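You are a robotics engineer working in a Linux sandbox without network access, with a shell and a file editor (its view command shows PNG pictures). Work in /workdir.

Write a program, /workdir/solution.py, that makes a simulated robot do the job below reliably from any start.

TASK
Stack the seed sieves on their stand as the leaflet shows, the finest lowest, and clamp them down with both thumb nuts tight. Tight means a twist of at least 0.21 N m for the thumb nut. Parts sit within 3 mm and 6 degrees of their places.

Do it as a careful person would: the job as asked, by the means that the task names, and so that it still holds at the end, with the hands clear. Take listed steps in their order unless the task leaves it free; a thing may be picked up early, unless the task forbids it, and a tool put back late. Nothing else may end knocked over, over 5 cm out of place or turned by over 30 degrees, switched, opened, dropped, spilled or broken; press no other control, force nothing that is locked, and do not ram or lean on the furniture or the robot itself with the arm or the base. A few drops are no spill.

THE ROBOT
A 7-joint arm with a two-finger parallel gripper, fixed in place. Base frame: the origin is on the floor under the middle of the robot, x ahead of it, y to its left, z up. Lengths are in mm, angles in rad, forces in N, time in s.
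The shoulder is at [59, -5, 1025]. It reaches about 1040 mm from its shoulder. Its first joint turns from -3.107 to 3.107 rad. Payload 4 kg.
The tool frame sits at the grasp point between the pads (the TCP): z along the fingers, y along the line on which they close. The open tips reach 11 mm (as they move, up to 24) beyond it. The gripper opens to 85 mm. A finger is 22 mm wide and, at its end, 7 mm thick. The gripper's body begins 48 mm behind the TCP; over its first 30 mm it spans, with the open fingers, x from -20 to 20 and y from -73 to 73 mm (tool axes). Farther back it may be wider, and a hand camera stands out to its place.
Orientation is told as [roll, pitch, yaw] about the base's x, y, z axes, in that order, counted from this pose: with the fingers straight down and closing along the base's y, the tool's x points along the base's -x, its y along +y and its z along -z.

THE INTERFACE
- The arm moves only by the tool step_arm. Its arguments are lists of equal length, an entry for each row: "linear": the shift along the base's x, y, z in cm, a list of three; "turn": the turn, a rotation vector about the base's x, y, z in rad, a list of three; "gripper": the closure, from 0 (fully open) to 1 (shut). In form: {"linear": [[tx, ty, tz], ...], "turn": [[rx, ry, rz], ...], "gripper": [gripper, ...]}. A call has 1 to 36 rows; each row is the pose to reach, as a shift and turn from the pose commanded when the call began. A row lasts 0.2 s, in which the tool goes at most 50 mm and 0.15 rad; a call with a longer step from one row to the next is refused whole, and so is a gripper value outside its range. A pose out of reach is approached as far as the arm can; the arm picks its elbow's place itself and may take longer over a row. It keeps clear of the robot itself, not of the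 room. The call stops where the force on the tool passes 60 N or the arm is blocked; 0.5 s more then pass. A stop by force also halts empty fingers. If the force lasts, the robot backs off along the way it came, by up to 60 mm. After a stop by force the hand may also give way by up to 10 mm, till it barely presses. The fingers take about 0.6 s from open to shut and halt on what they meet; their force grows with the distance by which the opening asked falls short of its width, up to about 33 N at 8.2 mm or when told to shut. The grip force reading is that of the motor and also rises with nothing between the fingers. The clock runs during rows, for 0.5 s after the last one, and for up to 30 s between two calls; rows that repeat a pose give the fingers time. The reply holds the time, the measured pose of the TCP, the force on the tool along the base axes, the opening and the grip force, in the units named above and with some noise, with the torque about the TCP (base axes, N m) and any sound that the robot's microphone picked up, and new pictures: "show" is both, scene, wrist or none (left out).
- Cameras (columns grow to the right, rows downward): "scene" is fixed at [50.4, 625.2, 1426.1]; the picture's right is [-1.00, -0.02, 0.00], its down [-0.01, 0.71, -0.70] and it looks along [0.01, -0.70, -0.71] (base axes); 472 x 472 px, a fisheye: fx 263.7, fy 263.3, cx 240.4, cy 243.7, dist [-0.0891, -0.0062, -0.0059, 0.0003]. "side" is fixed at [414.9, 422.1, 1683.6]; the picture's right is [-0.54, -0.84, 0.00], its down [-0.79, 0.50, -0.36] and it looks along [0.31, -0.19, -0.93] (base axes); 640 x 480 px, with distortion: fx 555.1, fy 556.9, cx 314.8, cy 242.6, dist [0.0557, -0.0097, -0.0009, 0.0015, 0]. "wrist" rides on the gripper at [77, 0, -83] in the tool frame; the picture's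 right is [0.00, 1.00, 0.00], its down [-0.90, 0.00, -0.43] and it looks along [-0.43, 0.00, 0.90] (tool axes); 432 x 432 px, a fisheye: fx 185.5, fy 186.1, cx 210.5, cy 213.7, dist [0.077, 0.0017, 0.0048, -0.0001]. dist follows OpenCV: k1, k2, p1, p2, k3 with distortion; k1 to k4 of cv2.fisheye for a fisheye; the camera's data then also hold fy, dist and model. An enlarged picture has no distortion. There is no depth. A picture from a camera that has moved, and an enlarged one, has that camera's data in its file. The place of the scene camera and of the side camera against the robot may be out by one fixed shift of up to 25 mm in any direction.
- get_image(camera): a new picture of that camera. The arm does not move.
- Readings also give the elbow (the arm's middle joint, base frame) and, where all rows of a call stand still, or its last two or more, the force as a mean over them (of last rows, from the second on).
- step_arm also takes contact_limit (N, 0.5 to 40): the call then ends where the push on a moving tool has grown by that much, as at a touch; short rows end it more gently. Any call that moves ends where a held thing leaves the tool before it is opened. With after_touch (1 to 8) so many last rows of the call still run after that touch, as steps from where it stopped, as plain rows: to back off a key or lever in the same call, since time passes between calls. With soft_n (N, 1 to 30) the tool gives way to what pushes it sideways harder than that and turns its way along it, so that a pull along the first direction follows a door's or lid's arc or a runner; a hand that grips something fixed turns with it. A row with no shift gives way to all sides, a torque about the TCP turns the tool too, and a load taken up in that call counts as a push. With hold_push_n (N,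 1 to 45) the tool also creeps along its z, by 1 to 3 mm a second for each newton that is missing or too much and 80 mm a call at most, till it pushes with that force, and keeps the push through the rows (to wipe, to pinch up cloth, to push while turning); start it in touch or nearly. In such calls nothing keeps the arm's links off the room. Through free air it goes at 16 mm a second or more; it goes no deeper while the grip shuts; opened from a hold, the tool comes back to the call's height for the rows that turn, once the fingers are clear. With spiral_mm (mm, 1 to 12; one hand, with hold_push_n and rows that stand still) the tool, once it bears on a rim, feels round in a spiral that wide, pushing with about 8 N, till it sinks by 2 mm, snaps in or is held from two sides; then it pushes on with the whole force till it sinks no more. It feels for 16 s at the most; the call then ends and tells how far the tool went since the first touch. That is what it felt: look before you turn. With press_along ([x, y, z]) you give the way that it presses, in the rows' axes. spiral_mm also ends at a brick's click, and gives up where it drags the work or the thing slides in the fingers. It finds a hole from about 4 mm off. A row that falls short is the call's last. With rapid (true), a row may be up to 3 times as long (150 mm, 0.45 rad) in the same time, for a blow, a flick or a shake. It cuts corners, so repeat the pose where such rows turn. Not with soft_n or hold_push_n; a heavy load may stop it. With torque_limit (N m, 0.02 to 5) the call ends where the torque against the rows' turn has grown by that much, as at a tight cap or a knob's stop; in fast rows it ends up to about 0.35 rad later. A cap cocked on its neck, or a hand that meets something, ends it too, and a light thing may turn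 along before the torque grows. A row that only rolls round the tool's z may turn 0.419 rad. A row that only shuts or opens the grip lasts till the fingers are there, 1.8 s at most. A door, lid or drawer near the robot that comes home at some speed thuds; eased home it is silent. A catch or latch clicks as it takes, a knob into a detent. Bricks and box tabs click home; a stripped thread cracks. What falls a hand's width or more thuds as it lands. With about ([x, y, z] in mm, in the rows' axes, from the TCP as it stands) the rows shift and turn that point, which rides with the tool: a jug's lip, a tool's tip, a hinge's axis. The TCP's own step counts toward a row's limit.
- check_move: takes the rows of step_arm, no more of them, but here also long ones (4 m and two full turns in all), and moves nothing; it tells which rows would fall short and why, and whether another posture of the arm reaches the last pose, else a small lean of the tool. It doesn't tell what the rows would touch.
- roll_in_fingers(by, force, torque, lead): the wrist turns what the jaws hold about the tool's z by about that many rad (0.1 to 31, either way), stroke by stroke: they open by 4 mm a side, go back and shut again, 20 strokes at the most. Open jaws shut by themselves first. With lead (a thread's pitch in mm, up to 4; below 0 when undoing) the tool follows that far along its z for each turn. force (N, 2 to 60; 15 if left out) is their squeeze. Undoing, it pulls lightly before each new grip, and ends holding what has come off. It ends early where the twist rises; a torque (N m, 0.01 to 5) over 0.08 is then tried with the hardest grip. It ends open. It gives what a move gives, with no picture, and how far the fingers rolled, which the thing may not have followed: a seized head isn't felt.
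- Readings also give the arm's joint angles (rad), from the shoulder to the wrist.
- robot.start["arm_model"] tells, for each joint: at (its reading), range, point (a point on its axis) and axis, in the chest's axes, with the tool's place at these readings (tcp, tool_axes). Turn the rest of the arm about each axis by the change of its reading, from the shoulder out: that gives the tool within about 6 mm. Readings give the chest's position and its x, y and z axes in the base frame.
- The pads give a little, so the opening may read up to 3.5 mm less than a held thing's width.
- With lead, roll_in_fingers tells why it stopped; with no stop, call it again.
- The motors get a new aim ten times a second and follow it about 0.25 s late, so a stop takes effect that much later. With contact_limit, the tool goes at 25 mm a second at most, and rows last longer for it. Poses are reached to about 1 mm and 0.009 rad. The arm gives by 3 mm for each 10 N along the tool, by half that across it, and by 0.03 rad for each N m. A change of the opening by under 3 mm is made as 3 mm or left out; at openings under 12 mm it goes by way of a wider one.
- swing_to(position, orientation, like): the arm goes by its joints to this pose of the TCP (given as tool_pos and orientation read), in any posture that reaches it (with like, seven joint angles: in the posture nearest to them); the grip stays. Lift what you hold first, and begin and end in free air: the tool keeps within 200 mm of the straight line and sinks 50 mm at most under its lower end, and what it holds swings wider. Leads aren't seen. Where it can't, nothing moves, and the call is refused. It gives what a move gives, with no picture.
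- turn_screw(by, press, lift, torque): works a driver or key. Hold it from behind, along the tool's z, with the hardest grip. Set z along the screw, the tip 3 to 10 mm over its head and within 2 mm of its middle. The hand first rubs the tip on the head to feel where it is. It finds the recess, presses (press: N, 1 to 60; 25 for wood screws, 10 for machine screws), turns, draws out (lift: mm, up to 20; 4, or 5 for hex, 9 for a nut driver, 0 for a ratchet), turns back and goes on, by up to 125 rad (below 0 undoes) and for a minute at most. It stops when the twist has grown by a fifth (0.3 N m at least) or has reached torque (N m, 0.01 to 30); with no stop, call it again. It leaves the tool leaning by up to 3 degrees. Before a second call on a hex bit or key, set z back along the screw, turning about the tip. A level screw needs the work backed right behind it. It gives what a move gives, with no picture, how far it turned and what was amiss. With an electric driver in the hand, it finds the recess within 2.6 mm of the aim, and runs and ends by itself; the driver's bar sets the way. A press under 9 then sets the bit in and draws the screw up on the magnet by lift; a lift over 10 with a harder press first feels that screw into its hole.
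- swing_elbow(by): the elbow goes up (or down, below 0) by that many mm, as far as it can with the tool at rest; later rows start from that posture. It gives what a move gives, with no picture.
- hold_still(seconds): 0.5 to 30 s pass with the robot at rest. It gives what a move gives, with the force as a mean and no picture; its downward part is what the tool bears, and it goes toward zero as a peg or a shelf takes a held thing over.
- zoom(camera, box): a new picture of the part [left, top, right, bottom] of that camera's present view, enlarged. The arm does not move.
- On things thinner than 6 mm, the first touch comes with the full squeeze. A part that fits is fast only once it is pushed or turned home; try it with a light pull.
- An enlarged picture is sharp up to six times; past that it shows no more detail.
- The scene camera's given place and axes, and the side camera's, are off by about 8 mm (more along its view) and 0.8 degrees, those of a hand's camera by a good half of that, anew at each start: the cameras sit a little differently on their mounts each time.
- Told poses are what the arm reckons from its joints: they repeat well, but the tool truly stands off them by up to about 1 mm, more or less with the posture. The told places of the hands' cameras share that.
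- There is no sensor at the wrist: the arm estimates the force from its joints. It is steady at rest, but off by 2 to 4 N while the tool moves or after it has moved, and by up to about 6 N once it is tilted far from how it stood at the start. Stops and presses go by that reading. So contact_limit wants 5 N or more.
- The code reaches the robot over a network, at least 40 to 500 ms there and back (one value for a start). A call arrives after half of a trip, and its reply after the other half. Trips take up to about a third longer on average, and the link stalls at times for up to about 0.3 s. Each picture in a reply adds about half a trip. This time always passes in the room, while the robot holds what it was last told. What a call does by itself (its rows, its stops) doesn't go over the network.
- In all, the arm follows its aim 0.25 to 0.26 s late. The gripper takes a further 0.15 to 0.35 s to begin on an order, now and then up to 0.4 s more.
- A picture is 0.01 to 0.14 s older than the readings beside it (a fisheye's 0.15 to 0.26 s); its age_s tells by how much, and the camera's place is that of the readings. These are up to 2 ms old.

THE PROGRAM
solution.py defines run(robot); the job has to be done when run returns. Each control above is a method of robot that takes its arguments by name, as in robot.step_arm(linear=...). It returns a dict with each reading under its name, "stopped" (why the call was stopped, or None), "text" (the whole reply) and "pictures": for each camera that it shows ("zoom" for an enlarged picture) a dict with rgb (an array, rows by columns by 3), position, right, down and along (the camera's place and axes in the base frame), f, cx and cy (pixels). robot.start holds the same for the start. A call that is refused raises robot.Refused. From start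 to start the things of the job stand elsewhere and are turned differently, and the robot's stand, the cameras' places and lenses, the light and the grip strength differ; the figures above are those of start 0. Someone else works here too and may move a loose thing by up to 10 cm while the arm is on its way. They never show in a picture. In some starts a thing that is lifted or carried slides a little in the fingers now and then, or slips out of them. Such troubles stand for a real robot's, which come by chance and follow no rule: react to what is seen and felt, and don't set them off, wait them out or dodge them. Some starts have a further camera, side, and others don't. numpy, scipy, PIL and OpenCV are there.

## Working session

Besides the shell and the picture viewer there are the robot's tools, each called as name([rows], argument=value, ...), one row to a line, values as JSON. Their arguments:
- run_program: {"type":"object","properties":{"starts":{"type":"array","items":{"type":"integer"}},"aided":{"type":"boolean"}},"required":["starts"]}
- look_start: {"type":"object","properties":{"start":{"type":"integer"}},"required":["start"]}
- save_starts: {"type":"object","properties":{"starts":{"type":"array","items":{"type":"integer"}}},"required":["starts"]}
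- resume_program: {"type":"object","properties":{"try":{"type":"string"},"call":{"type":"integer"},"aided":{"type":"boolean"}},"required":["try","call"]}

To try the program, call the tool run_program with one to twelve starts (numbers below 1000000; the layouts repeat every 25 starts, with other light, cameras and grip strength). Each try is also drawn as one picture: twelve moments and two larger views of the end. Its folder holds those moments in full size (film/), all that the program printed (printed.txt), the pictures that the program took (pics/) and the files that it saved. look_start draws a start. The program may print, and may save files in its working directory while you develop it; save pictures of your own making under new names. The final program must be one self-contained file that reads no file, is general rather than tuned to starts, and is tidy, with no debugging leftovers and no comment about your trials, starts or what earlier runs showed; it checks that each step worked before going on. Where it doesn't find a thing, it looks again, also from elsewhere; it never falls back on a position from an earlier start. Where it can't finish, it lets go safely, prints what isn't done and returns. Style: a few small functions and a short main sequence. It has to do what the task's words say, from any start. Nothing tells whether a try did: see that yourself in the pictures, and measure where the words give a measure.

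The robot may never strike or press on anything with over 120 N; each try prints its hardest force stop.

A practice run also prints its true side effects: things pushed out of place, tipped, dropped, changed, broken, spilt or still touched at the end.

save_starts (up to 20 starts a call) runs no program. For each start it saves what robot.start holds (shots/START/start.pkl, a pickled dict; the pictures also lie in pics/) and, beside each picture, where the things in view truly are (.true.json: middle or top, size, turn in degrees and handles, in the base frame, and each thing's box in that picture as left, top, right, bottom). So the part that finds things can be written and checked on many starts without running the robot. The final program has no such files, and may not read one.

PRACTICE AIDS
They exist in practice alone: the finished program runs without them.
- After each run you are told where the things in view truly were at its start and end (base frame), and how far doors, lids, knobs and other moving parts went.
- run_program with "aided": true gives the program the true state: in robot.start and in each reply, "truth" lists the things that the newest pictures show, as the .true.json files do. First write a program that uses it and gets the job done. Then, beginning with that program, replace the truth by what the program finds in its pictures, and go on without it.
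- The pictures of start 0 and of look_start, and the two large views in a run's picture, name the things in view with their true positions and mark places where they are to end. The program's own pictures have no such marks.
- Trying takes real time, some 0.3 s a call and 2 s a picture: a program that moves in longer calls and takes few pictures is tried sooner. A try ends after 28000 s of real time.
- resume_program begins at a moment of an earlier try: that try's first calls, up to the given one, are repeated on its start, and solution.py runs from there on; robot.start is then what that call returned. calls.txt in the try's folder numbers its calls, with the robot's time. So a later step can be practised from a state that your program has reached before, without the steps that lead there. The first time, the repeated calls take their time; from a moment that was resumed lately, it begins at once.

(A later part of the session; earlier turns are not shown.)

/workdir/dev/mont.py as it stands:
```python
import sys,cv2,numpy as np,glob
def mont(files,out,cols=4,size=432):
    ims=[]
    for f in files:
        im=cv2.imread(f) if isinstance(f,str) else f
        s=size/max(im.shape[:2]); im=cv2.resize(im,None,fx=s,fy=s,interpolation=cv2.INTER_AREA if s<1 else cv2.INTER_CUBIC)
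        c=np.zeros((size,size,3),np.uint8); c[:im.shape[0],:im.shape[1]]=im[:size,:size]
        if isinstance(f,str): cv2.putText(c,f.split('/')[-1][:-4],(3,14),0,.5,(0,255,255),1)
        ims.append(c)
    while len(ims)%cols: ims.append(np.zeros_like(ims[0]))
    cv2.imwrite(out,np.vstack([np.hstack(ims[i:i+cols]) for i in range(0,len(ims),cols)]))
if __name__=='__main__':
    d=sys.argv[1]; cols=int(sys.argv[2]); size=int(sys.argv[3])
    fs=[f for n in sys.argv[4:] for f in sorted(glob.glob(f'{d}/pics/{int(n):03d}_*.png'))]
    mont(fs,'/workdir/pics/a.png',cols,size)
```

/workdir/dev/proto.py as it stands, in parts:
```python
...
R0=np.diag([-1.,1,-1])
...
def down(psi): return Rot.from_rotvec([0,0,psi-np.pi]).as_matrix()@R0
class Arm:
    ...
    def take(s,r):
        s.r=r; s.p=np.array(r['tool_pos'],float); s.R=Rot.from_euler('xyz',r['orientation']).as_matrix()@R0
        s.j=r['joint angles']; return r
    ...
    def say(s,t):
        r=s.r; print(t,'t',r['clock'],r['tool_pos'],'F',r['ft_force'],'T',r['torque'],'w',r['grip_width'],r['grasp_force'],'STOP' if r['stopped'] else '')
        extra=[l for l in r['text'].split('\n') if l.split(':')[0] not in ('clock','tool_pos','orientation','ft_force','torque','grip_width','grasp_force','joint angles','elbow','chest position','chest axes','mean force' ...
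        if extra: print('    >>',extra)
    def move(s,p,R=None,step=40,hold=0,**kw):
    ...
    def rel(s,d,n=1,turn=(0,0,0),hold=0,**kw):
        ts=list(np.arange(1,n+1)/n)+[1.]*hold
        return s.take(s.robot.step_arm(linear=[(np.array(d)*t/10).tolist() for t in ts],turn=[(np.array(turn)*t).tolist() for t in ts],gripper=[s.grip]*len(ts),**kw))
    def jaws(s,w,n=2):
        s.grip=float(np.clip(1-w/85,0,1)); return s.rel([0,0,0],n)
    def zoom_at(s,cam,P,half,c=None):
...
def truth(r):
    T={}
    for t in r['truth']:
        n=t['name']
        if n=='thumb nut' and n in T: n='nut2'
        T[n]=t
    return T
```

View /workdir/pics/a.png

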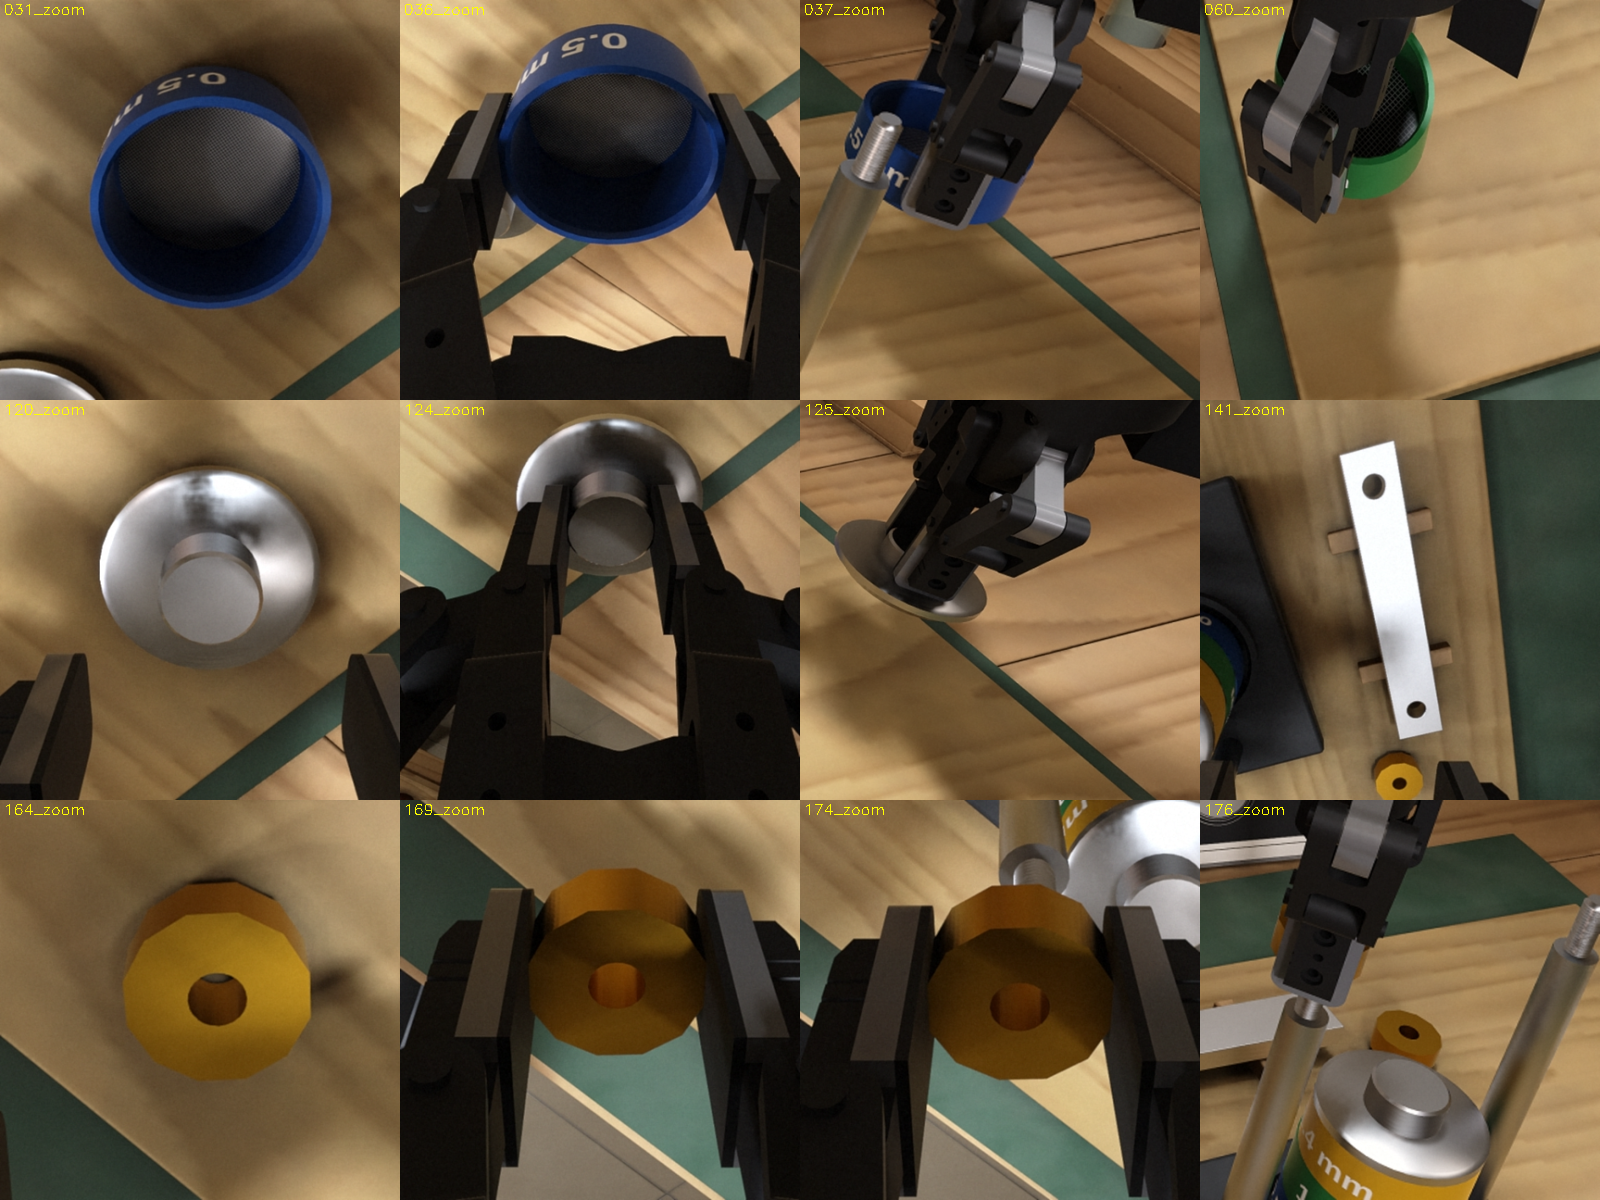

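```bash
cd /workdir; cat > dev/rec.py <<'E'


class _Rec:
    def __init__(s, robot):
        import pickle
        s._r = robot; s.start = robot.start; s.Refused = robot.Refused; s._p = pickle
        s._f = open('rec.pkl', 'wb'); s.note('start', {}, robot.start)
    def note(s, name, kw, r):
        import cv2
        r = dict(r)
        if r.get('pictures'):
            r['pictures'] = {c: dict(p, rgb=cv2.imencode('.jpg', p['rgb'], [1, 97, cv2.IMWRITE_JPEG_SAMPLING_FACTOR, cv2.IMWRITE_JPEG_SAMPLING_FACTOR_444])[1]) for c, p in r['pictures'].items()}
        s._p.dump((name, kw, r), s._f); s._f.flush()
    def __getattr__(s, name):
        def call(**kw):
            r = getattr(s._r, name)(**kw); s.note(name, kw, r); return r
        return call


_run = run
def run(robot):
    _run(_Rec(robot))
E
cat > dev/load.py <<'E'
import pickle,cv2,glob
def load(d):
    out=[]
    with open(glob.glob(f'/workdir/runs/{d}*/rec.pkl')[0],'rb') as f:
        while True:
            try: n,k,r=pickle.load(f)
            except (EOFError,pickle.UnpicklingError): break
            for p in (r.get('pictures') or {}).values(): p['rgb']=cv2.imdecode(p['rgb'],1)
            out.append((n,k,r))
    return out
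E
cat >> dev/proto.py <<'E'
def lean(psi,az,t): return Rot.from_rotvec(t*np.array([np.sin(az),-np.cos(az),0])).as_matrix()@down(psi)
def look(a,P,R,dist,half,ray=0.15):
    cam=np.array(P)-dist*(R@[-np.sin(ray),0,np.cos(ray)])
    a.move(cam-R@[77,0,-83.3],R,hold=1)
    return a.zoom_at('wrist',P,half)
E
cat dev/proto.py > solution.py; cat >> solution.py <<'E'
def run(robot):
    a=Arm(robot); T=truth(robot.start)
    S=np.array(T['sieve stand']['centre']); b=np.arctan2(S[1],S[0]-60)
    a.move([500,150,1080],down(b))
    for psi,az,t in [(0,0,0),(0,0,.35),(1,0,0),(1,1,.3),(2,0,.15),(2.6,0,.3),(1.5,-1.5,.3),(0,0,0),(-1,0,.1),(-2,-1.5,.3),(-2.6,0,.3),(-1.5,1.5,.3),(0,3.14,.2)]:
        R=lean(b+psi,b+az,t)
        look(a,S+[0,0,10],R,270,105); a.say('v')
        for sg in (1,-1): a.zoom_at('wrist',[S[0],S[1]+58*sg,922],24)
        a.zoom_at('wrist',[S[0],S[1],765],45)
    for k in range(6):
        a.rel([.3,0,0]); a.say('small')
    for k in range(4):
        a.rel([-.3,.3,0]); a.say('small')
    for k in range(3):
        a.rel([0,0,0]); a.say('none')
    for name in ['catch pan','yellow sieve','sieve lid','thumb nut','clamp bar']:
        P=np.array(T[name]['centre']); b=np.arctan2(P[1],P[0]-60)
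        for psi,az,t in [(0,0,.2),(.8,1,.4),(-.8,-1,.4)]:
            a.move(a.p*[1,1,0]+[0,0,max(a.p[2],980)])
            look(a,P,lean(b+psi,b+az,t),330,T[name]['size'][0]*.65); a.say(name)
    for z in (770,850,950,1000):
        print(z,robot.check_move(linear=[[(x-a.p[0])/10,-a.p[1]/10,(z-a.p[2])/10] for x in range(720,810,5)],turn=[Rot.from_matrix(down(0)@a.R.T).as_rotvec().tolist()]*18,gripper=[0]*18)['text'][:600])
E
cat dev/rec.py >> solution.py
```

```text
(no output)
```

run_program(starts=[19], aided=true)

```text
start 19: the program ran to its end; ended at 131 s after 129 calls; force stops 0; side effects: none; picture: runs/007_start19/film.png
truly, at the start (base frame, mm): sieve stand middle [629.0, 190.0, 842.0], turned -90.0 degrees; catch pan middle [562.0, 318.0, 764.0], turned -179.0 degrees; blue sieve middle [530.0, 86.0, 764.0], turned 94.0 degrees; green sieve middle [580.0, 437.0, 764.0], turned -6.0 degrees; yellow sieve middle [531.0, 178.0, 764.0], turned -91.0 degrees; red sieve middle [691.0, 369.0, 764.0], turned 96.0 degrees; sieve lid middle [659.0, 55.0, 761.0], turned -90.0 degrees; clamp bar middle [787.0, 68.0, 755.0], turned 117.0 degrees; thumb nut middle [486.0, 375.0, 757.0], turned 90.0 degrees; thumb nut middle [603.0, -4.0, 757.0], turned -9.0 degrees; sieve board middle [639.0, 190.0, 750.0], turned -90.0 degrees
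truly, at the end (base frame, mm): sieve stand middle [629.0, 190.0, 842.0], turned -90.0 degrees; catch pan middle [562.0, 318.0, 764.0], turned -179.0 degrees; blue sieve middle [530.0, 86.0, 764.0], turned 94.0 degrees; green sieve middle [580.0, 437.0, 764.0], turned -6.0 degrees; yellow sieve middle [531.0, 178.0, 764.0], turned -91.0 degrees; red sieve middle [691.0, 369.0, 764.0], turned 96.0 degrees; sieve lid middle [659.0, 55.0, 761.0], turned -90.0 degrees; clamp bar middle [787.0, 68.0, 755.0], turned 117.0 degrees; thumb nut middle [486.0, 375.0, 757.0], turned 90.0 degrees; thumb nut middle [603.0, -4.0, 757.0], turned -9.0 degrees; sieve board middle [639.0, 190.0, 750.0], turned -90.0 degrees; sieve leaflet middle [994.0, 223.0, 873.0], turned -80.0 degrees; clear tube middle [726.0, -225.0, 806.0], turned -90.0 degrees; clear tube middle [786.0, -225.0, 806.0], turned -90.0 degrees; clear tube middle [846.0, -225.0, 806.0], turned -90.0 degrees
[-0.2, -0.8, -3.0] T [0.12, -0.19, -0.04] w 85.2 0.0 
catch pan t 70.0 [497.5, 278.1, 996.8] F [-0.2, -1.2, -0.6] T [0.12, -0.07, 0.31] w 85.2 0.0 
catch pan t 73.9 [555.9, 198.4, 977.4] F [0.0, -0.7, -0.6] T [0.23, -0.24, 0.19] w 85.2 0.0 
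catch pan t 78.7 [451.3, 364.0, 977.4] F [0.0, -1.6, -0.4] T [0.18, 0.0, 0.03] w 85.2 0.1 
yellow sieve t 82.1 [460.8, 151.9, 996.9] F [-1.3, -1.3, -2.1] T [0.19, -0.36, 0.07] w 85.2 0.0 
yellow sieve t 85.9 [500.8, 61.1, 977.1] F [1.3, -2.2, -0.8] T [0.19, 0.06, 0.22] w 85.2 0.1 
yellow sieve t 91.1 [431.2, 245.4, 978.0] F [-1.6, -2.5, -0.2] T [0.17, -0.19, 0.12] w 85.2 0.0 
sieve lid t 94.7 [584.5, 47.6, 994.6] F [-0.8, -1.1, -1.0] T [0.21, -0.25, 0.1] w 85.2 0.2 
sieve lid t 98.6 [598.5, -49.1, 974.0] F [2.0, -1.2, -2.6] T [0.33, 0.21, 0.3] w 85.2 0.0 
sieve lid t 103.3 [581.4, 146.1, 974.3] F [0.2, -1.3, -0.6] T [0.08, -0.04, 0.25] w 85.2 0.0 
thumb nut t 107.8 [429.7, 325.3, 990.1] F [0.5, -1.2, -1.3] T [0.17, -0.06, 0.14] w 85.2 0.1 
thumb nut t 111.6 [498.9, 255.5, 970.1] F [0.2, -0.8, -1.4] T [0.23, -0.18, 0.33] w 85.2 0.1 
thumb nut t 116.5 [368.8, 403.2, 970.2] F [-0.2, -0.5, -0.6] T [0.11, -0.12, 0.3] w 85.2 0.1 
clamp bar t 121.4 [712.1, 60.9, 987.5] F [-0.5, -1.1, -1.7] T [0.12, -0.1, 0.04] w 85.2 0.0 
clamp bar t 125.3 [726.9, -35.7, 968.0] F [-1.8, -1.3, 0.1] T [0.14, -0.21, 0.06] w 85.2 0.0 
clamp bar t 130.1 [708.9, 158.9, 968.8] F [-0.4, -0.2, -0.6] T [-0.09, -0.04, 0.16] w 85.2 0.0 
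770 would fall short: row 17, 18 (row 17: joint 4 at its end (1 is at the shoulder); short by 7.0 mm and 0.0 rad; no clear posture reaches the last pose from here; it does with the tool turned by [0.0, -0.262, 0.0] rad about the base axes)
850 would fall short: row 15, 16, 17, 18 (row 15: joint 4 at its end (1 is at the shoulder); short by 7.0 mm and 0.0 rad; no clear posture reaches the last pose from here; it does with the tool turned by [0.0, -0.262, 0.0] rad about the base axes)
950 would fall short: row 10, 11, 12, 13, 14, 15, 16, 17, 18 (row 10: joint 4 at its end (1 is at the shoulder); short by 7.0 mm and 0.0 rad; no clear posture reaches the last pose from here; it does with the tool turned by [0.367, -0.367, 0.0] rad about the base axes)
1000 would fall short: row 6, 7, 8, 9, 10, 11, 12, 13, 14, 15, 16, 17, 18 (row 6: joint 4 at its end (1 is at the shoulder); short by 6.0 mm and 0.0 rad; no clear posture reaches the last pose from here; it does with the tool turned by [0.0, -0.524, 0.0] rad about the base axes)
```

```bash
cd /workdir; grep -E "small|none" runs/007_start19/printed.txt | cut -c1-50; cat > dev/t1.py <<'E'
import sys; sys.path.insert(0,'dev')
from load import *; from proto import *
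from mont import mont
L=load('007')
last=None;o=[];ims=[]
for n,k,r in L:
    if 'tool_pos' in r: last=r;first=True
    if n=='zoom':
        p=r['pictures']['zoom']; R=Rot.from_euler('xyz',last['orientation']).as_matrix()@R0
        A=np.array([p['right'],p['down'],p['along']])
        o.append(np.r_[R.T@(p['position']-last['tool_pos']),(A@R)[2],(A@R)[0,0]]); ims.append(p['rgb'][...,::-1])
o=np.array(o); np.set_printoptions(suppress=True,precision=4,linewidth=150)
print(o[:12]); print(o.mean(0),o.std(0))
mont([ims[i] for i in [0,1,3,12,13,15,20,21,23,36,37,39,52,55,58,61,62,64]],'pics/a.png',6,300)
E
python3 dev/t1.py
```

```text
small t 55.7 [627.1, 187.2, 1037.4] F [1.0, -0.5, 
small t 56.6 [627.9, 186.9, 1037.1] F [0.6, -0.8, 
small t 57.5 [628.0, 187.0, 1037.3] F [0.6, -0.8, 
small t 58.4 [628.0, 187.0, 1037.3] F [0.7, -0.8, 
small t 59.3 [628.0, 187.0, 1037.3] F [0.7, -0.7, 
small t 60.2 [628.0, 187.0, 1037.3] F [0.6, -0.8, 
small t 61.1 [628.3, 188.3, 1037.7] F [-0.2, -0.7,
small t 62.0 [628.2, 188.1, 1037.5] F [-0.2, -0.7,
small t 63.0 [628.2, 188.1, 1037.5] F [-0.1, -0.8,
small t 63.9 [628.2, 188.1, 1037.5] F [-0.2, -0.8,
none t 64.8 [628.2, 188.1, 1037.5] F [-0.1, -0.7, 
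none t 65.7 [628.2, 188.1, 1037.5] F [-0.1, -0.8, 
none t 66.6 [628.2, 188.1, 1037.5] F [-0.2, -0.8, 
[[ 77.0126  -0.0978 -84.2461  -0.429   -0.0008   0.9033  -0.0003]
 [ 76.8232  -0.1616 -84.3465  -0.4287  -0.0009   0.9034  -0.0003]
 [ 76.8234  -0.1616 -84.4465  -0.4286  -0.0009   0.9035  -0.0003]
 [ 76.8234  -0.1616 -84.4465  -0.4285  -0.0008   0.9035  -0.0003]
 [ 77.2737  -0.3155 -83.3225  -0.4307  -0.0005   0.9026  -0.0009]
 [ 77.4815  -0.3463 -83.2459  -0.431   -0.0005   0.9023  -0.0008]
 [ 77.447   -0.346  -83.152   -0.4313  -0.0006   0.9022  -0.0008]
 [ 77.4124  -0.3457 -83.0582  -0.4314  -0.0005   0.9022  -0.0008]
 [ 77.0807  -0.0669 -83.4546  -0.4295  -0.0013   0.9031  -0.0014]
 [ 76.8869  -0.0174 -83.4541  -0.4295  -0.0014   0.9032  -0.002 ]
 [ 76.8867  -0.0172 -83.5541  -0.4294  -0.0012   0.9032  -0.0021]
 [ 76.8865  -0.017  -83.6541  -0.4294  -0.0011   0.9032  -0.0021]]
[ 76.8574  -0.1644 -83.3448  -0.4301  -0.       0.9028  -0.0002] [0.4128 0.3003 0.3459 0.001  0.0008 0.0005 0.0013]
```

View /workdir/pics/a.png

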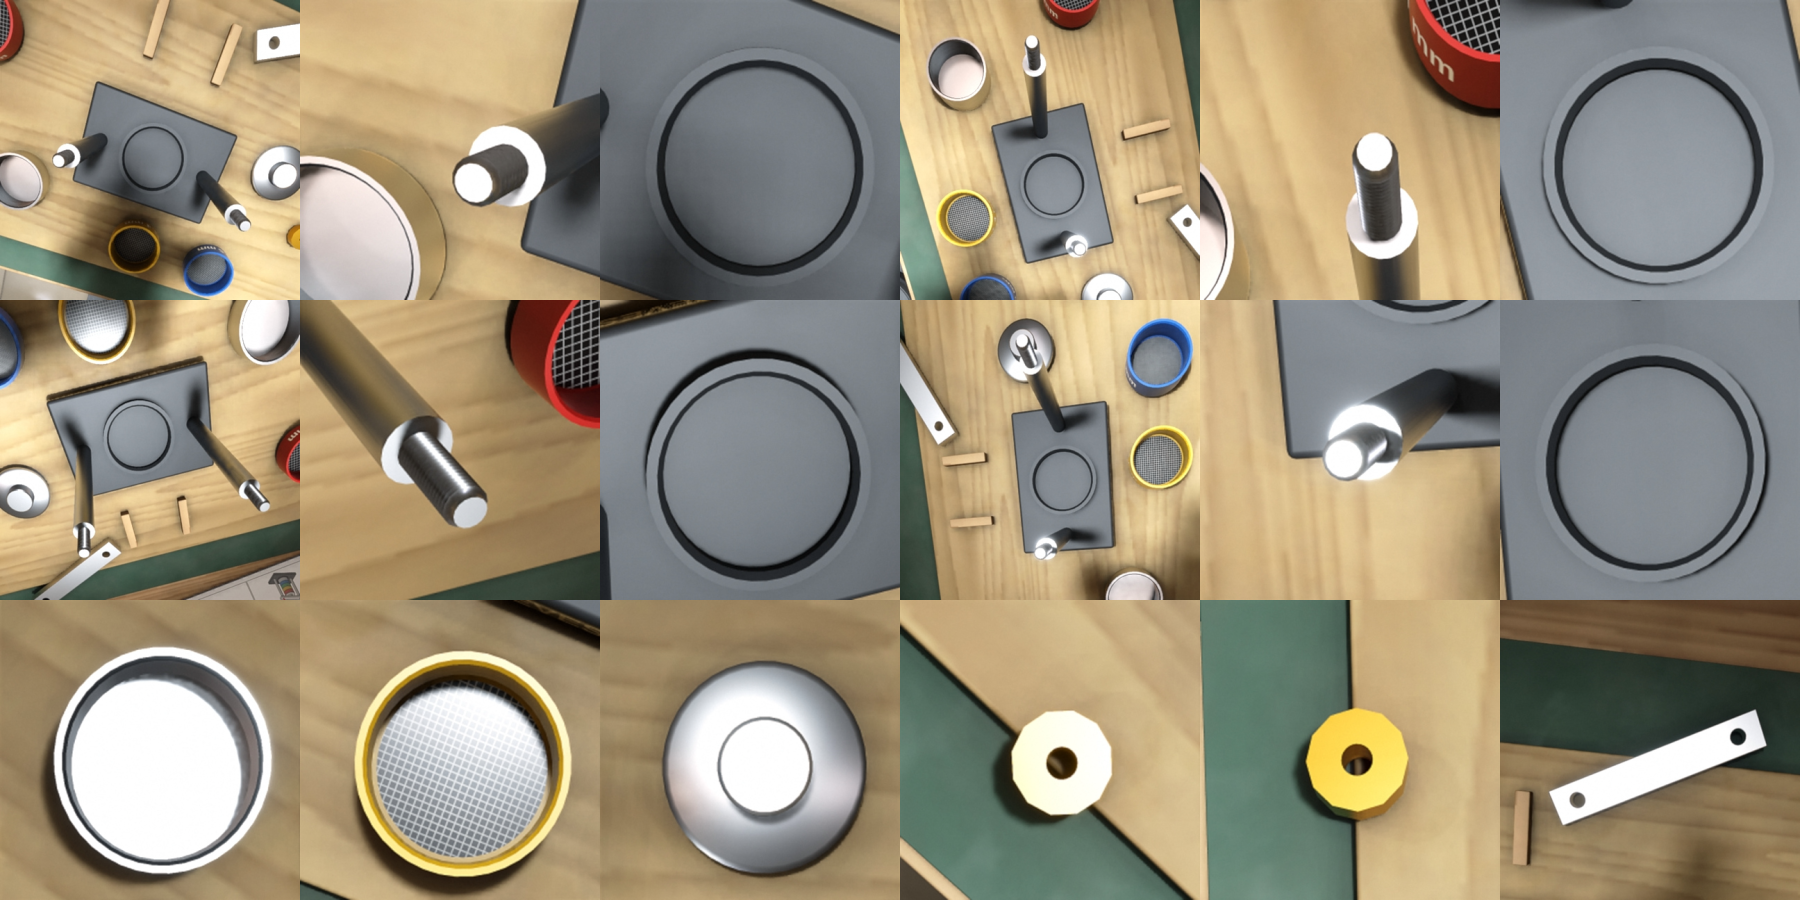

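```bash
cd /workdir; cat > dev/t2.py <<'E'
import sys; sys.path.insert(0,'dev')
from load import *; from proto import *
from mont import mont
from scipy.optimize import least_squares
np.set_printoptions(suppress=True,precision=3,linewidth=150)
L=load('007')
pics=[r['pictures']['zoom'] for n,k,r in L if n=='zoom']
def proj(p,he,P):
    A=np.array([p['right'],p['down'],p['along']])
    q=Rot.from_rotvec(he[3:6]/100).apply((P-p['position'])@A.T-he[:3])
    return q[:,:2]/q[:,2:]*p['f']*(1+he[6]/100)+[p['cx'],p['cy']]
th=np.linspace(0,2*np.pi,40,endpoint=False)
def circ(c,r,e=0): return np.array(c)+r*np.c_[np.cos(th+e),np.sin(th+e),0*th]
def measure(p,uv,n,rng):
    s=np.arange(-rng-1,rng+1.01,.5)
    xy=(uv[:,None]+s[None,:,None]*n[:,None]).astype(np.float32)
    im=cv2.GaussianBlur(p['rgb'].astype(np.float32),(0,0),.8)
    v=cv2.remap(im,xy[...,0],xy[...,1],cv2.INTER_LINEAR,borderMode=cv2.BORDER_REPLICATE)
    g=np.linalg.norm(v[:,2:]-v[:,:-2],axis=2); s=s[1:-1]
    i=np.clip(np.argmax(g,1),1,len(s)-2); k=np.arange(len(i))
    a,b,c=g[k,i-1],g[k,i],g[k,i+1]
    d=s[i]+.5*np.clip(.5*(a-c)/(a-2*b+c-1e-9),-1,1)
    ok=(b>8)&(b>=a)&(b>=c)&(uv>3).all(1)&(uv<428).all(1)
    return uv+d[:,None]*n,ok
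# stage 1: studs by blob
x0=dict(x=629,y=190,yaw=0,span=58,zt=934,rt=3.1,zs=909,rs=8,zr=769,ri=31.5,zf=765,rf=30,ro=35)
keys=list(x0)
def model(x,e=0):
    g=dict(zip(keys,x[7:])); u=np.array([-np.sin(g['yaw']/100),np.cos(g['yaw']/100),0]); c=np.array([g['x'],g['y'],0])
    return [circ(c+sg*g['span']*u+[0,0,g['zt']],g['rt'],e) for sg in(1,-1)]+[circ(c+sg*g['span']*u+[0,0,g['zs']],g['rs'],e) for sg in(1,-1)]+[circ(c+[0,0,g['zr']],g['ri'],e),circ(c+[0,0,g['zf']],g['rf'],e)]
x=np.r_[np.zeros(7),list(x0.values())]
# coarse: find stud tips by circle vote
obs=[]
for v in range(13):
    for j in (0,1):
        p=pics[4*v+1+j]; uv=proj(p,x,model(x)[j]); 
        im=cv2.GaussianBlur(p['rgb'].astype(np.float32).min(2),(0,0),1.5); c=uv.mean(0); d=uv-c
        m=np.zeros((81,81),np.float32); o=m.copy()
        cv2.fillPoly(m,[np.int32(d*.9+40)],1); cv2.fillPoly(o,[np.int32(d*1.25+40)],1); cv2.fillPoly(o,[np.int32(d*1.05+40)],0)
        sc=cv2.filter2D(im,-1,m/m.sum()-o/o.sum()); yy,xx=np.mgrid[:432,:432]; sc[np.hypot(xx-c[0],yy-c[1])>70]=-1e3
        i=np.unravel_index(sc.argmax(),sc.shape); obs.append((p,j,np.array(i[::-1]),sc.max()))
def f(z):
    return np.r_[np.concatenate([proj(p,z,model(z)[j].mean(0)[None])[0]-c for p,j,c,s in obs]),(z-x)*.1,z[6]*100]
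r=least_squares(f,x,loss='cauchy',f_scale=3); x=r.x; print(x[:7],dict(zip(keys,x[7:].round(2).tolist()))); print(np.abs(r.fun[:52]).round(0))
for rng in (7,5,4,3,3):
    O=[]
    for v in range(13):
        for pi,js in ((1,(0,2)),(2,(1,3)),(3,(4,5))):
            p=pics[4*v+pi]
            for j in js:
                uv=proj(p,x,model(x)[j]); t=proj(p,x,model(x,.01)[j])-uv; n=t[:,::-1]*[1,-1]; n/=np.linalg.norm(n,axis=1)[:,None]
                m,ok=measure(p,uv,n,rng); O.append((p,j,m,n,ok,v))
    def f(z,sp=False):
        M=model(z); R=[((proj(p,z,M[j])-m)*n).sum(1)[ok] for p,j,m,n,ok,v in O]
        return R if sp else np.r_[np.concatenate(R),(z-x)*.01,z[6]*float(sys.argv[1])]
    r=least_squares(f,x,loss='cauchy',f_scale=1); x=r.x
print(x[:7],dict(zip(keys,x[7:].round(2).tolist())))
R=f(x,1); print(np.array([np.median(np.abs(a)) if len(a) else -1 for a in R]).reshape(13,6).round(1))
np.save('dev/he7.npy',x)
ims=[]
for i in [1,3,13,15,21,23,37,39]:
    im=cv2.resize(pics[i]['rgb'][...,::-1],None,fx=1,fy=1)
    for P in model(x):
        for u in proj(pics[i],x,P): cv2.circle(im,tuple(np.int32(np.clip(u,-999,999)*16)),12,(0,0,255),-1,cv2.LINE_AA,4)
    ims.append(im)
mont(ims,'pics/a.png',4,432)
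E
python3 dev/t2.py 0.01 | sed -n 4,5p; python3 dev/t2.py 1000
```

```text
[ -2.991   3.769 -13.314  -0.735  -0.58    0.444  -0.039] {'x': 629.34, 'y': 189.21, 'yaw': -0.34, 'span': 59.33, 'zt': 939.19, 'rt': 3.2, 'zs': 913.77, 'rs': 7.43, 'zr': 767.52, 'ri': 33.54, 'zf': 761.25, 'rf': 31.22, 'ro': 35.0}
[[0.4 0.2 0.6 0.7 0.5 0.5]
[-2.975  1.734 -7.06  -0.696 -0.59   0.491  0.   ] {'x': 629.36, 'y': 189.25, 'yaw': -0.33, 'span': 57.92, 'zt': 937.04, 'rt': 3.1, 'zs': 909.0, 'rs': 8.0, 'zr': 769.0, 'ri': 31.5, 'zf': 765.0, 'rf': 30.0, 'ro': 35.0}
[ 0.  0.  1.  1.  1.  1.  1.  0.  1.  3.  0.  1.  1.  0.  2.  0.  0.  1.  1.  1.  1.  0.  0.  1. 37. 47.  0. 35.  2.  0.  0.  0.  0.  1.  1.  1.  2.
  0.  1.  0.  0.  0.  1.  1.  1.  1.  0.  1.  1.  1. 34. 39.]
[ -2.997   3.869 -13.629  -0.746  -0.583   0.451  -0.   ] {'x': 629.34, 'y': 189.21, 'yaw': -0.34, 'span': 59.38, 'zt': 939.27, 'rt': 3.21, 'zs': 913.82, 'rs': 7.44, 'zr': 767.45, 'ri': 33.56, 'zf': 761.24, 'rf': 31.23, 'ro': 35.0}
[[0.5 0.2 0.7 0.8 0.5 0.5]
 [1.1 1.  0.6 0.6 0.3 0.4]
 [0.7 0.5 0.4 0.5 0.8 0.4]
 [0.7 0.9 0.6 0.5 0.6 1.1]
 [1.3 1.3 0.8 0.8 0.6 0.5]
 [0.6 0.6 0.2 0.3 0.2 0.7]
 [1.7 2.1 1.8 1.3 1.4 1.7]
 [0.4 0.6 0.4 0.4 0.7 0.8]
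 [0.5 0.5 0.5 0.3 0.5 0.4]
 [0.7 0.7 0.5 0.3 0.6 0.4]
 [0.6 0.5 0.6 0.5 0.3 0.9]
 [1.2 1.1 0.7 0.4 0.8 1.7]
 [1.2 0.9 0.8 0.5 0.3 0.8]]
```

View /workdir/pics/a.png

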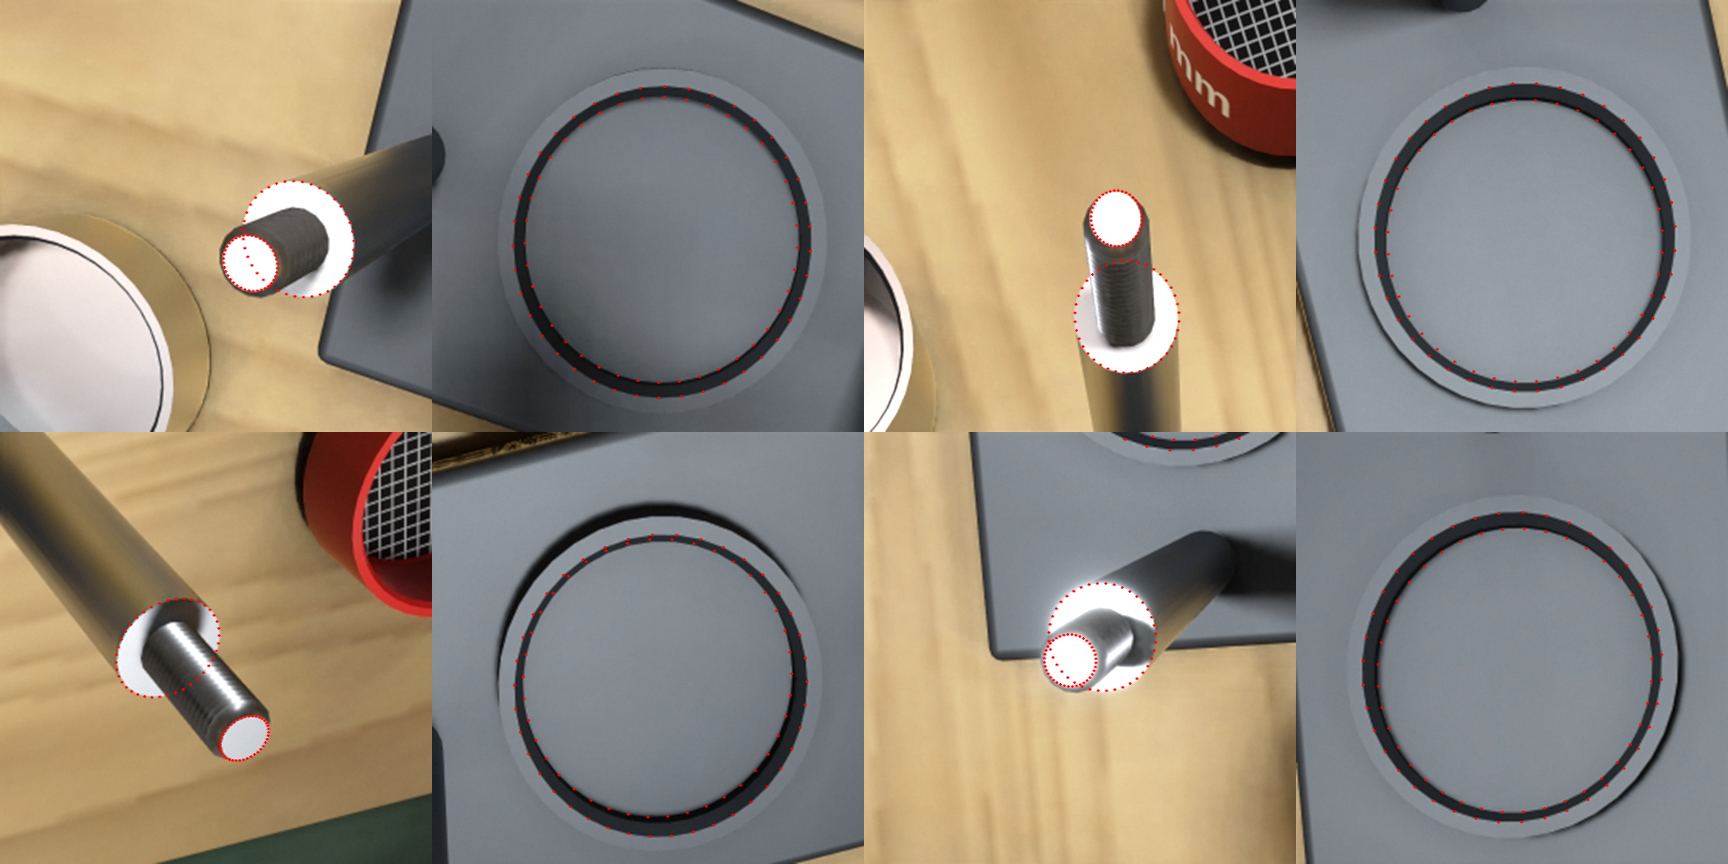

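```bash
cd /workdir; cat > dev/t3.py <<'E'
import sys; sys.path.insert(0,'dev')
src=open('dev/t2.py').read()
exec(src[:src.index('# stage 1')])
he=np.load('dev/he7.npy')[:7]; he[2]=-2.5; he[1]=0.; 
he=np.array([-3.0,2.2,-2.5,-.746,-.583,.451,0])
G=dict(x=629.3,y=189.2,yaw=-.34,span=57,zt=934,rt=3.08,zs=909.6,rs=7.1,zr=769,ri=32.2,zf=765,rf=30,
 px=562.3,py=317.3,pz=779,pri=27.,yx=531.3,yy=177.3,yz=779,yri=27.,yro=29,lx=659.3,ly=54.3,lz=773,lr=12.5,lz2=758,lr2=28.5,nx=486.3,ny=374.3,nz=765,nr=4.3,bx=787.3,by=67.3,bz=761,ba=117,bh=57,br=5,bw=12,sl=74,sw=49)
keys=list(G)
def rect(c,a,l,w,e):
    u=np.array([np.cos(a),np.sin(a),0]); v=np.array([-u[1],u[0],0]); t=np.linspace(-.8,.8,10)[:,None]+e
    return np.concatenate([c+sg*l*u+t*w*v for sg in(1,-1)]+[c+sg*w*v+t*l*u for sg in(1,-1)])
def model(x,e=0):
    g=dict(zip(keys,x[7:])); u=np.array([-np.sin(g['yaw']/100),np.cos(g['yaw']/100),0]); c=np.array([g['x'],g['y'],0])
    b=np.array([g['bx'],g['by'],g['bz']]); a=np.radians(g['ba']); ub=np.array([np.cos(a),np.sin(a),0])
    return [circ(c+sg*g['span']*u+[0,0,g['zt']],g['rt'],e) for sg in(1,-1)]+[circ(c+sg*g['span']*u+[0,0,g['zs']],g['rs'],e) for sg in(1,-1)]+[circ(c+[0,0,g['zr']],g['ri'],e),circ(c+[0,0,g['zf']],g['rf'],e),
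     circ([g['px'],g['py'],g['pz']],29,e),circ([g['px'],g['py'],g['pz']],g['pri'],e),circ([g['yx'],g['yy'],g['yz']],g['yro'],e),circ([g['yx'],g['yy'],g['yz']],g['yri'],e),
     circ([g['lx'],g['ly'],g['lz']],g['lr'],e),circ([g['lx'],g['ly'],g['lz2']],g['lr2'],e),circ([g['nx'],g['ny'],g['nz']],g['nr'],e),
     rect(b,a,72,g['bw'],e),circ(b+ub*g['bh'],g['br'],e),circ(b-ub*g['bh'],g['br'],e),rect(c+[0,0,765],g['yaw']/100+np.pi/2,g['sl'],g['sw'],e)]
x=np.r_[he,list(G.values())]
pairs=[(4*v+pi,j) for v in range(13) for pi,js in ((0,(16,)),(1,(0,2)),(2,(1,3)),(3,(4,5))) for j in js]
for k,js in enumerate([(6,7),(8,9),(10,11),(12,),(13,14,15)]): pairs+=[(52+3*k+v,j) for v in range(3) for j in js]
for rng in (12,8,5,4,3,3,2.5):
    O=[]
    for i,j in pairs:
        p=pics[i]; uv=proj(p,x,model(x)[j]); t=proj(p,x,model(x,.01)[j])-uv; n=t[:,::-1]*[1,-1]; n/=np.linalg.norm(n,axis=1)[:,None]
        m,ok=measure(p,uv,n,rng if j<6 else min(rng,4)); O.append((p,j,m,n,ok))
    def f(z,sp=False):
        M=model(z); R=[((proj(p,z,M[j])-m)*n).sum(1)[ok]*(j<6 or rng<6) for p,j,m,n,ok in O]
        return R if sp else np.r_[np.concatenate(R),(z-x)*.01,z[6]*1000,(z[7+keys.index('zt')]-934)*(rng>6)*100]
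    x=least_squares(f,x,loss='cauchy',f_scale=1,max_nfev=15).x
print(x[:7],dict(zip(keys,x[7:].round(2).tolist())))
ims=[]
for i in [20,53,54,56,59,60,62,65]:
    im=cv2.resize(pics[i]['rgb'][...,::-1],None,fx=1,fy=1)
    for P in model(x):
        for u in proj(pics[i],x,P): cv2.circle(im,tuple(np.int32(np.clip(u,-999,999)*16)),12,(0,0,255),-1,cv2.LINE_AA,4)
    ims.append(im)
mont(ims,'pics/a.png',4,432)
np.save('dev/he7b.npy',x)
E
python3 dev/t3.py
```

```text
[-2.928 -0.691  1.398 -0.734 -0.626  0.429 -0.   ] {'x': 629.32, 'y': 189.28, 'yaw': -0.34, 'span': 56.08, 'zt': 934.52, 'rt': 3.03, 'zs': 910.51, 'rs': 7.03, 'zr': 772.35, 'ri': 31.68, 'zf': 766.32, 'rf': 29.5, 'px': 562.51, 'py': 317.6, 'pz': 780.43, 'pri': 26.83, 'yx': 531.14, 'yy': 177.29, 'yz': 779.9, 'yri': 26.89, 'yro': 29.04, 'lx': 659.03, 'ly': 54.17, 'lz': 773.3, 'lr': 12.12, 'lz2': 758.88, 'lr2': 29.09, 'nx': 486.59, 'ny': 374.54, 'nz': 766.82, 'nr': 4.24, 'bx': 786.91, 'by': 66.78, 'bz': 761.37, 'ba': 116.46, 'bh': 56.05, 'br': 5.1, 'bw': 11.69, 'sl': 74.49, 'sw': 49.55}
```

View /workdir/pics/a.png

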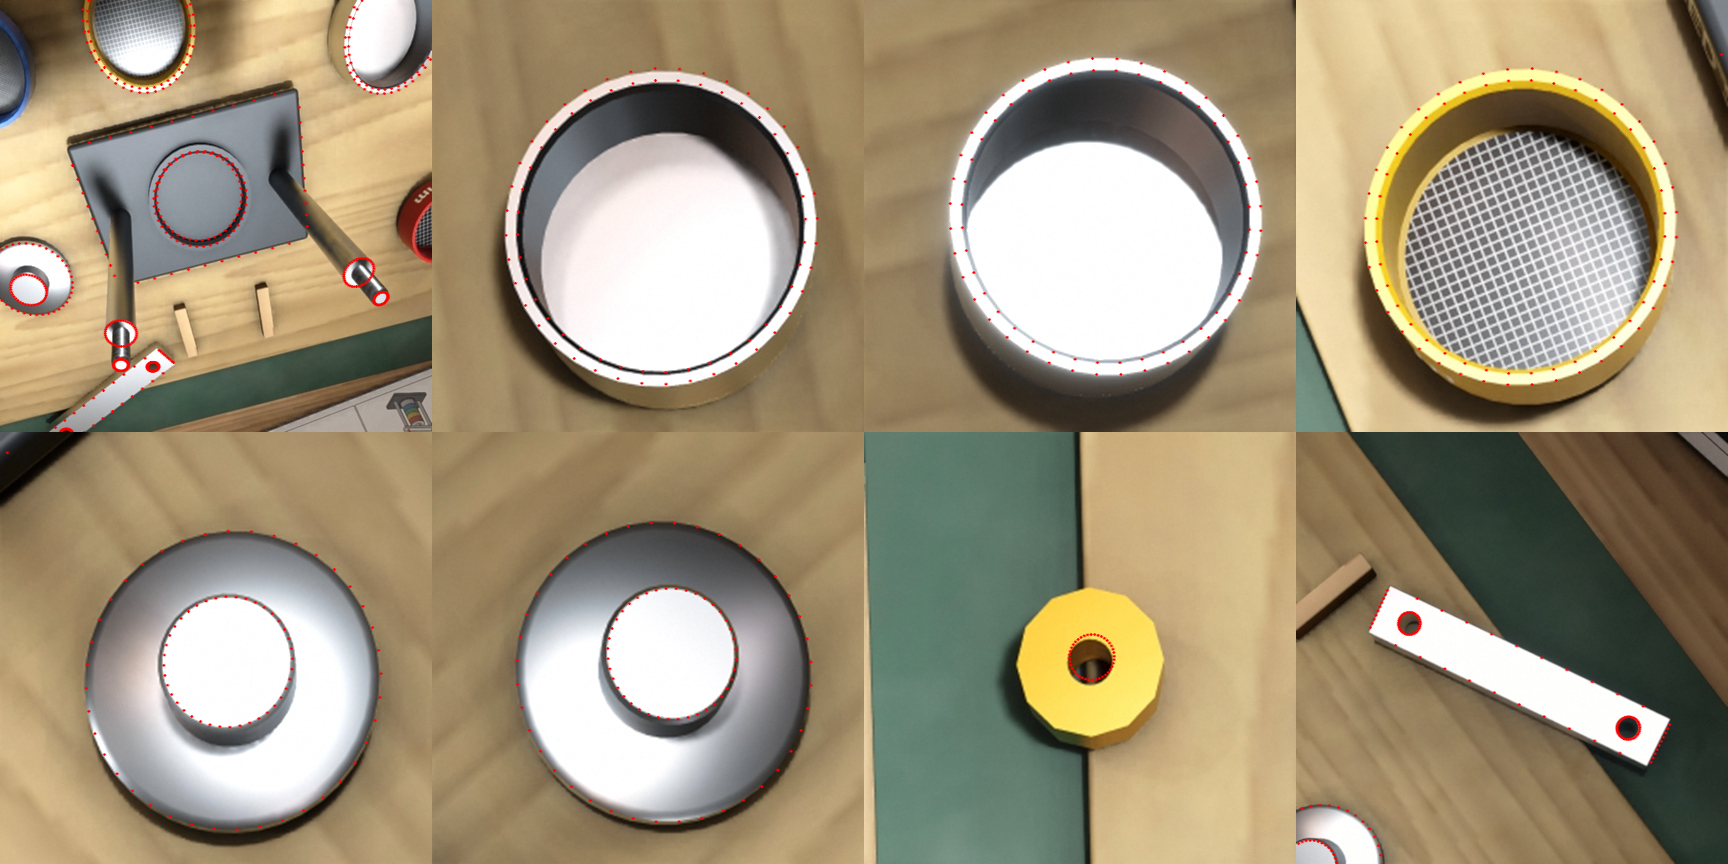

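```bash
cd /workdir; cat dev/proto.py > solution.py; cat >> solution.py <<'E'
def show(a,name):
    r=a.robot.get_image(camera='wrist')
    print('  TRUTH',[(t['name'],t['centre'],t['yaw'],t['tilt']) for t in r['truth'] if name in t['name'] or 'stand' in t['name']])
    return r
def near(a,name,P):
    r=a.robot.get_image(camera='wrist')
    return min([t for t in r['truth'] if t['name']==name],key=lambda t:np.linalg.norm(t['centre']-P))
def fine(a,p,R):
    for k in range(3):
        a.move(p,R,hold=1)
        if np.linalg.norm(a.p-p)<.5: break
def run(robot):
    a=Arm(robot); T=truth(robot.start)
    S=np.array(T['sieve stand']['centre']); ya=np.radians(T['sieve stand']['yaw'])-np.pi; u=np.array([np.cos(ya),np.sin(ya),0])
    a.move([500,140,1080],down(0))
    for k,name in enumerate(['catch pan','blue sieve','green sieve','yellow sieve','red sieve','sieve lid']):
        P=np.array(T[name]['centre']); psi=ya+np.pi/4
        a.jaws(85 if 'lid' not in name else 50)
        a.move([P[0],P[1],980],down(psi))
        for _ in range(2):
            a.move([P[0],P[1],830],down(psi)); P=np.array(near(a,name,P)['centre'])
        z=777 if 'lid' not in name else 785
        a.move([P[0],P[1],z],down(psi),step=15)
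        a.jaws(0); a.say('shut '+name)
        a.move([P[0],P[1],990],down(psi))
        a.move([S[0],S[1],990],down(psi))
        a.move([S[0],S[1],z+16+24*k+12],down(psi),step=10)
        fine(a,np.array([S[0],S[1],z+16+24*k+10]),down(psi))
        a.rel([0,0,-16],8,contact_limit=6); a.say('touch %.1f'%(a.p[2]-z-16-24*k))
        a.jaws(70 if 'lid' not in name else 40)
        a.move([S[0],S[1],990],down(psi),step=10)
        show(a,name)
    t=T['clamp bar']; P=np.array(t['centre']); psi=np.radians(t['yaw'])
    a.jaws(50)
    a.move([P[0],P[1],980],down(psi))
    a.move([P[0],P[1],850],down(psi),show='wrist'); a.zoom_at('wrist',P,90)
    a.move([P[0],P[1],P[2]+16],down(psi),step=15)
    a.jaws(0); a.say('shut bar')
    a.rel([0,0,60],3,show='wrist'); a.zoom_at('wrist',a.p+a.R@[30,0,10],70); a.zoom_at('scene',a.p,80)
    a.move([P[0],P[1],990],down(psi))
    a.move([S[0],S[1],990],down(ya))
    fine(a,np.array([S[0],S[1],934+22+4]),down(ya)); a.zoom_at('wrist',a.p+a.R@[56,0,10],25);a.zoom_at('wrist',a.p+a.R@[-56,0,10],25); a.zoom_at('scene',a.p,80)
    a.rel([0,0,-40],20,contact_limit=6); a.say('touch'); a.zoom_at('scene',a.p,80)
    a.jaws(40); a.say('open')
    a.move([S[0],S[1],990],down(ya),step=10,show='wrist'); a.zoom_at('scene',[S[0],S[1],920],80)
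    show(a,'bar')
    for name,sg in (('thumb nut',1),('nut2',-1)):
        P=np.array(T[name]['centre']); psi=0
        a.jaws(50)
        a.move([P[0],P[1],980],down(psi))
        a.move([P[0],P[1],830],down(psi)); a.zoom_at('wrist',P,30)
        fine(a,np.array([P[0],P[1],775]),down(psi))
        a.jaws(0); a.say('shut '+name)
        a.move([P[0],P[1],990],down(psi))
        Q=S+56*sg*u
        a.move([Q[0],Q[1],990],down(psi))
        fine(a,np.array([Q[0],Q[1],934+26+5]),down(psi)); a.zoom_at('wrist',a.p+[0,0,-20],30); a.say('above')
        a.rel([0,0,-16],16,contact_limit=6); a.say('touch'); a.zoom_at('scene',a.p,45)
        for k in range(5):
            a.take(robot.roll_in_fingers(by=20 if k else 3,force=15,torque=.3,lead=1.25)); a.say('roll')
            a.zoom_at('scene',a.p,45)
            if a.r['stopped']: break
        a.grip=1-a.r['grip_width']/85
        a.rel([0,0,40],4)
        show(a,'nut')
E
cat dev/rec.py >> solution.py
```

```text
(no output)
```

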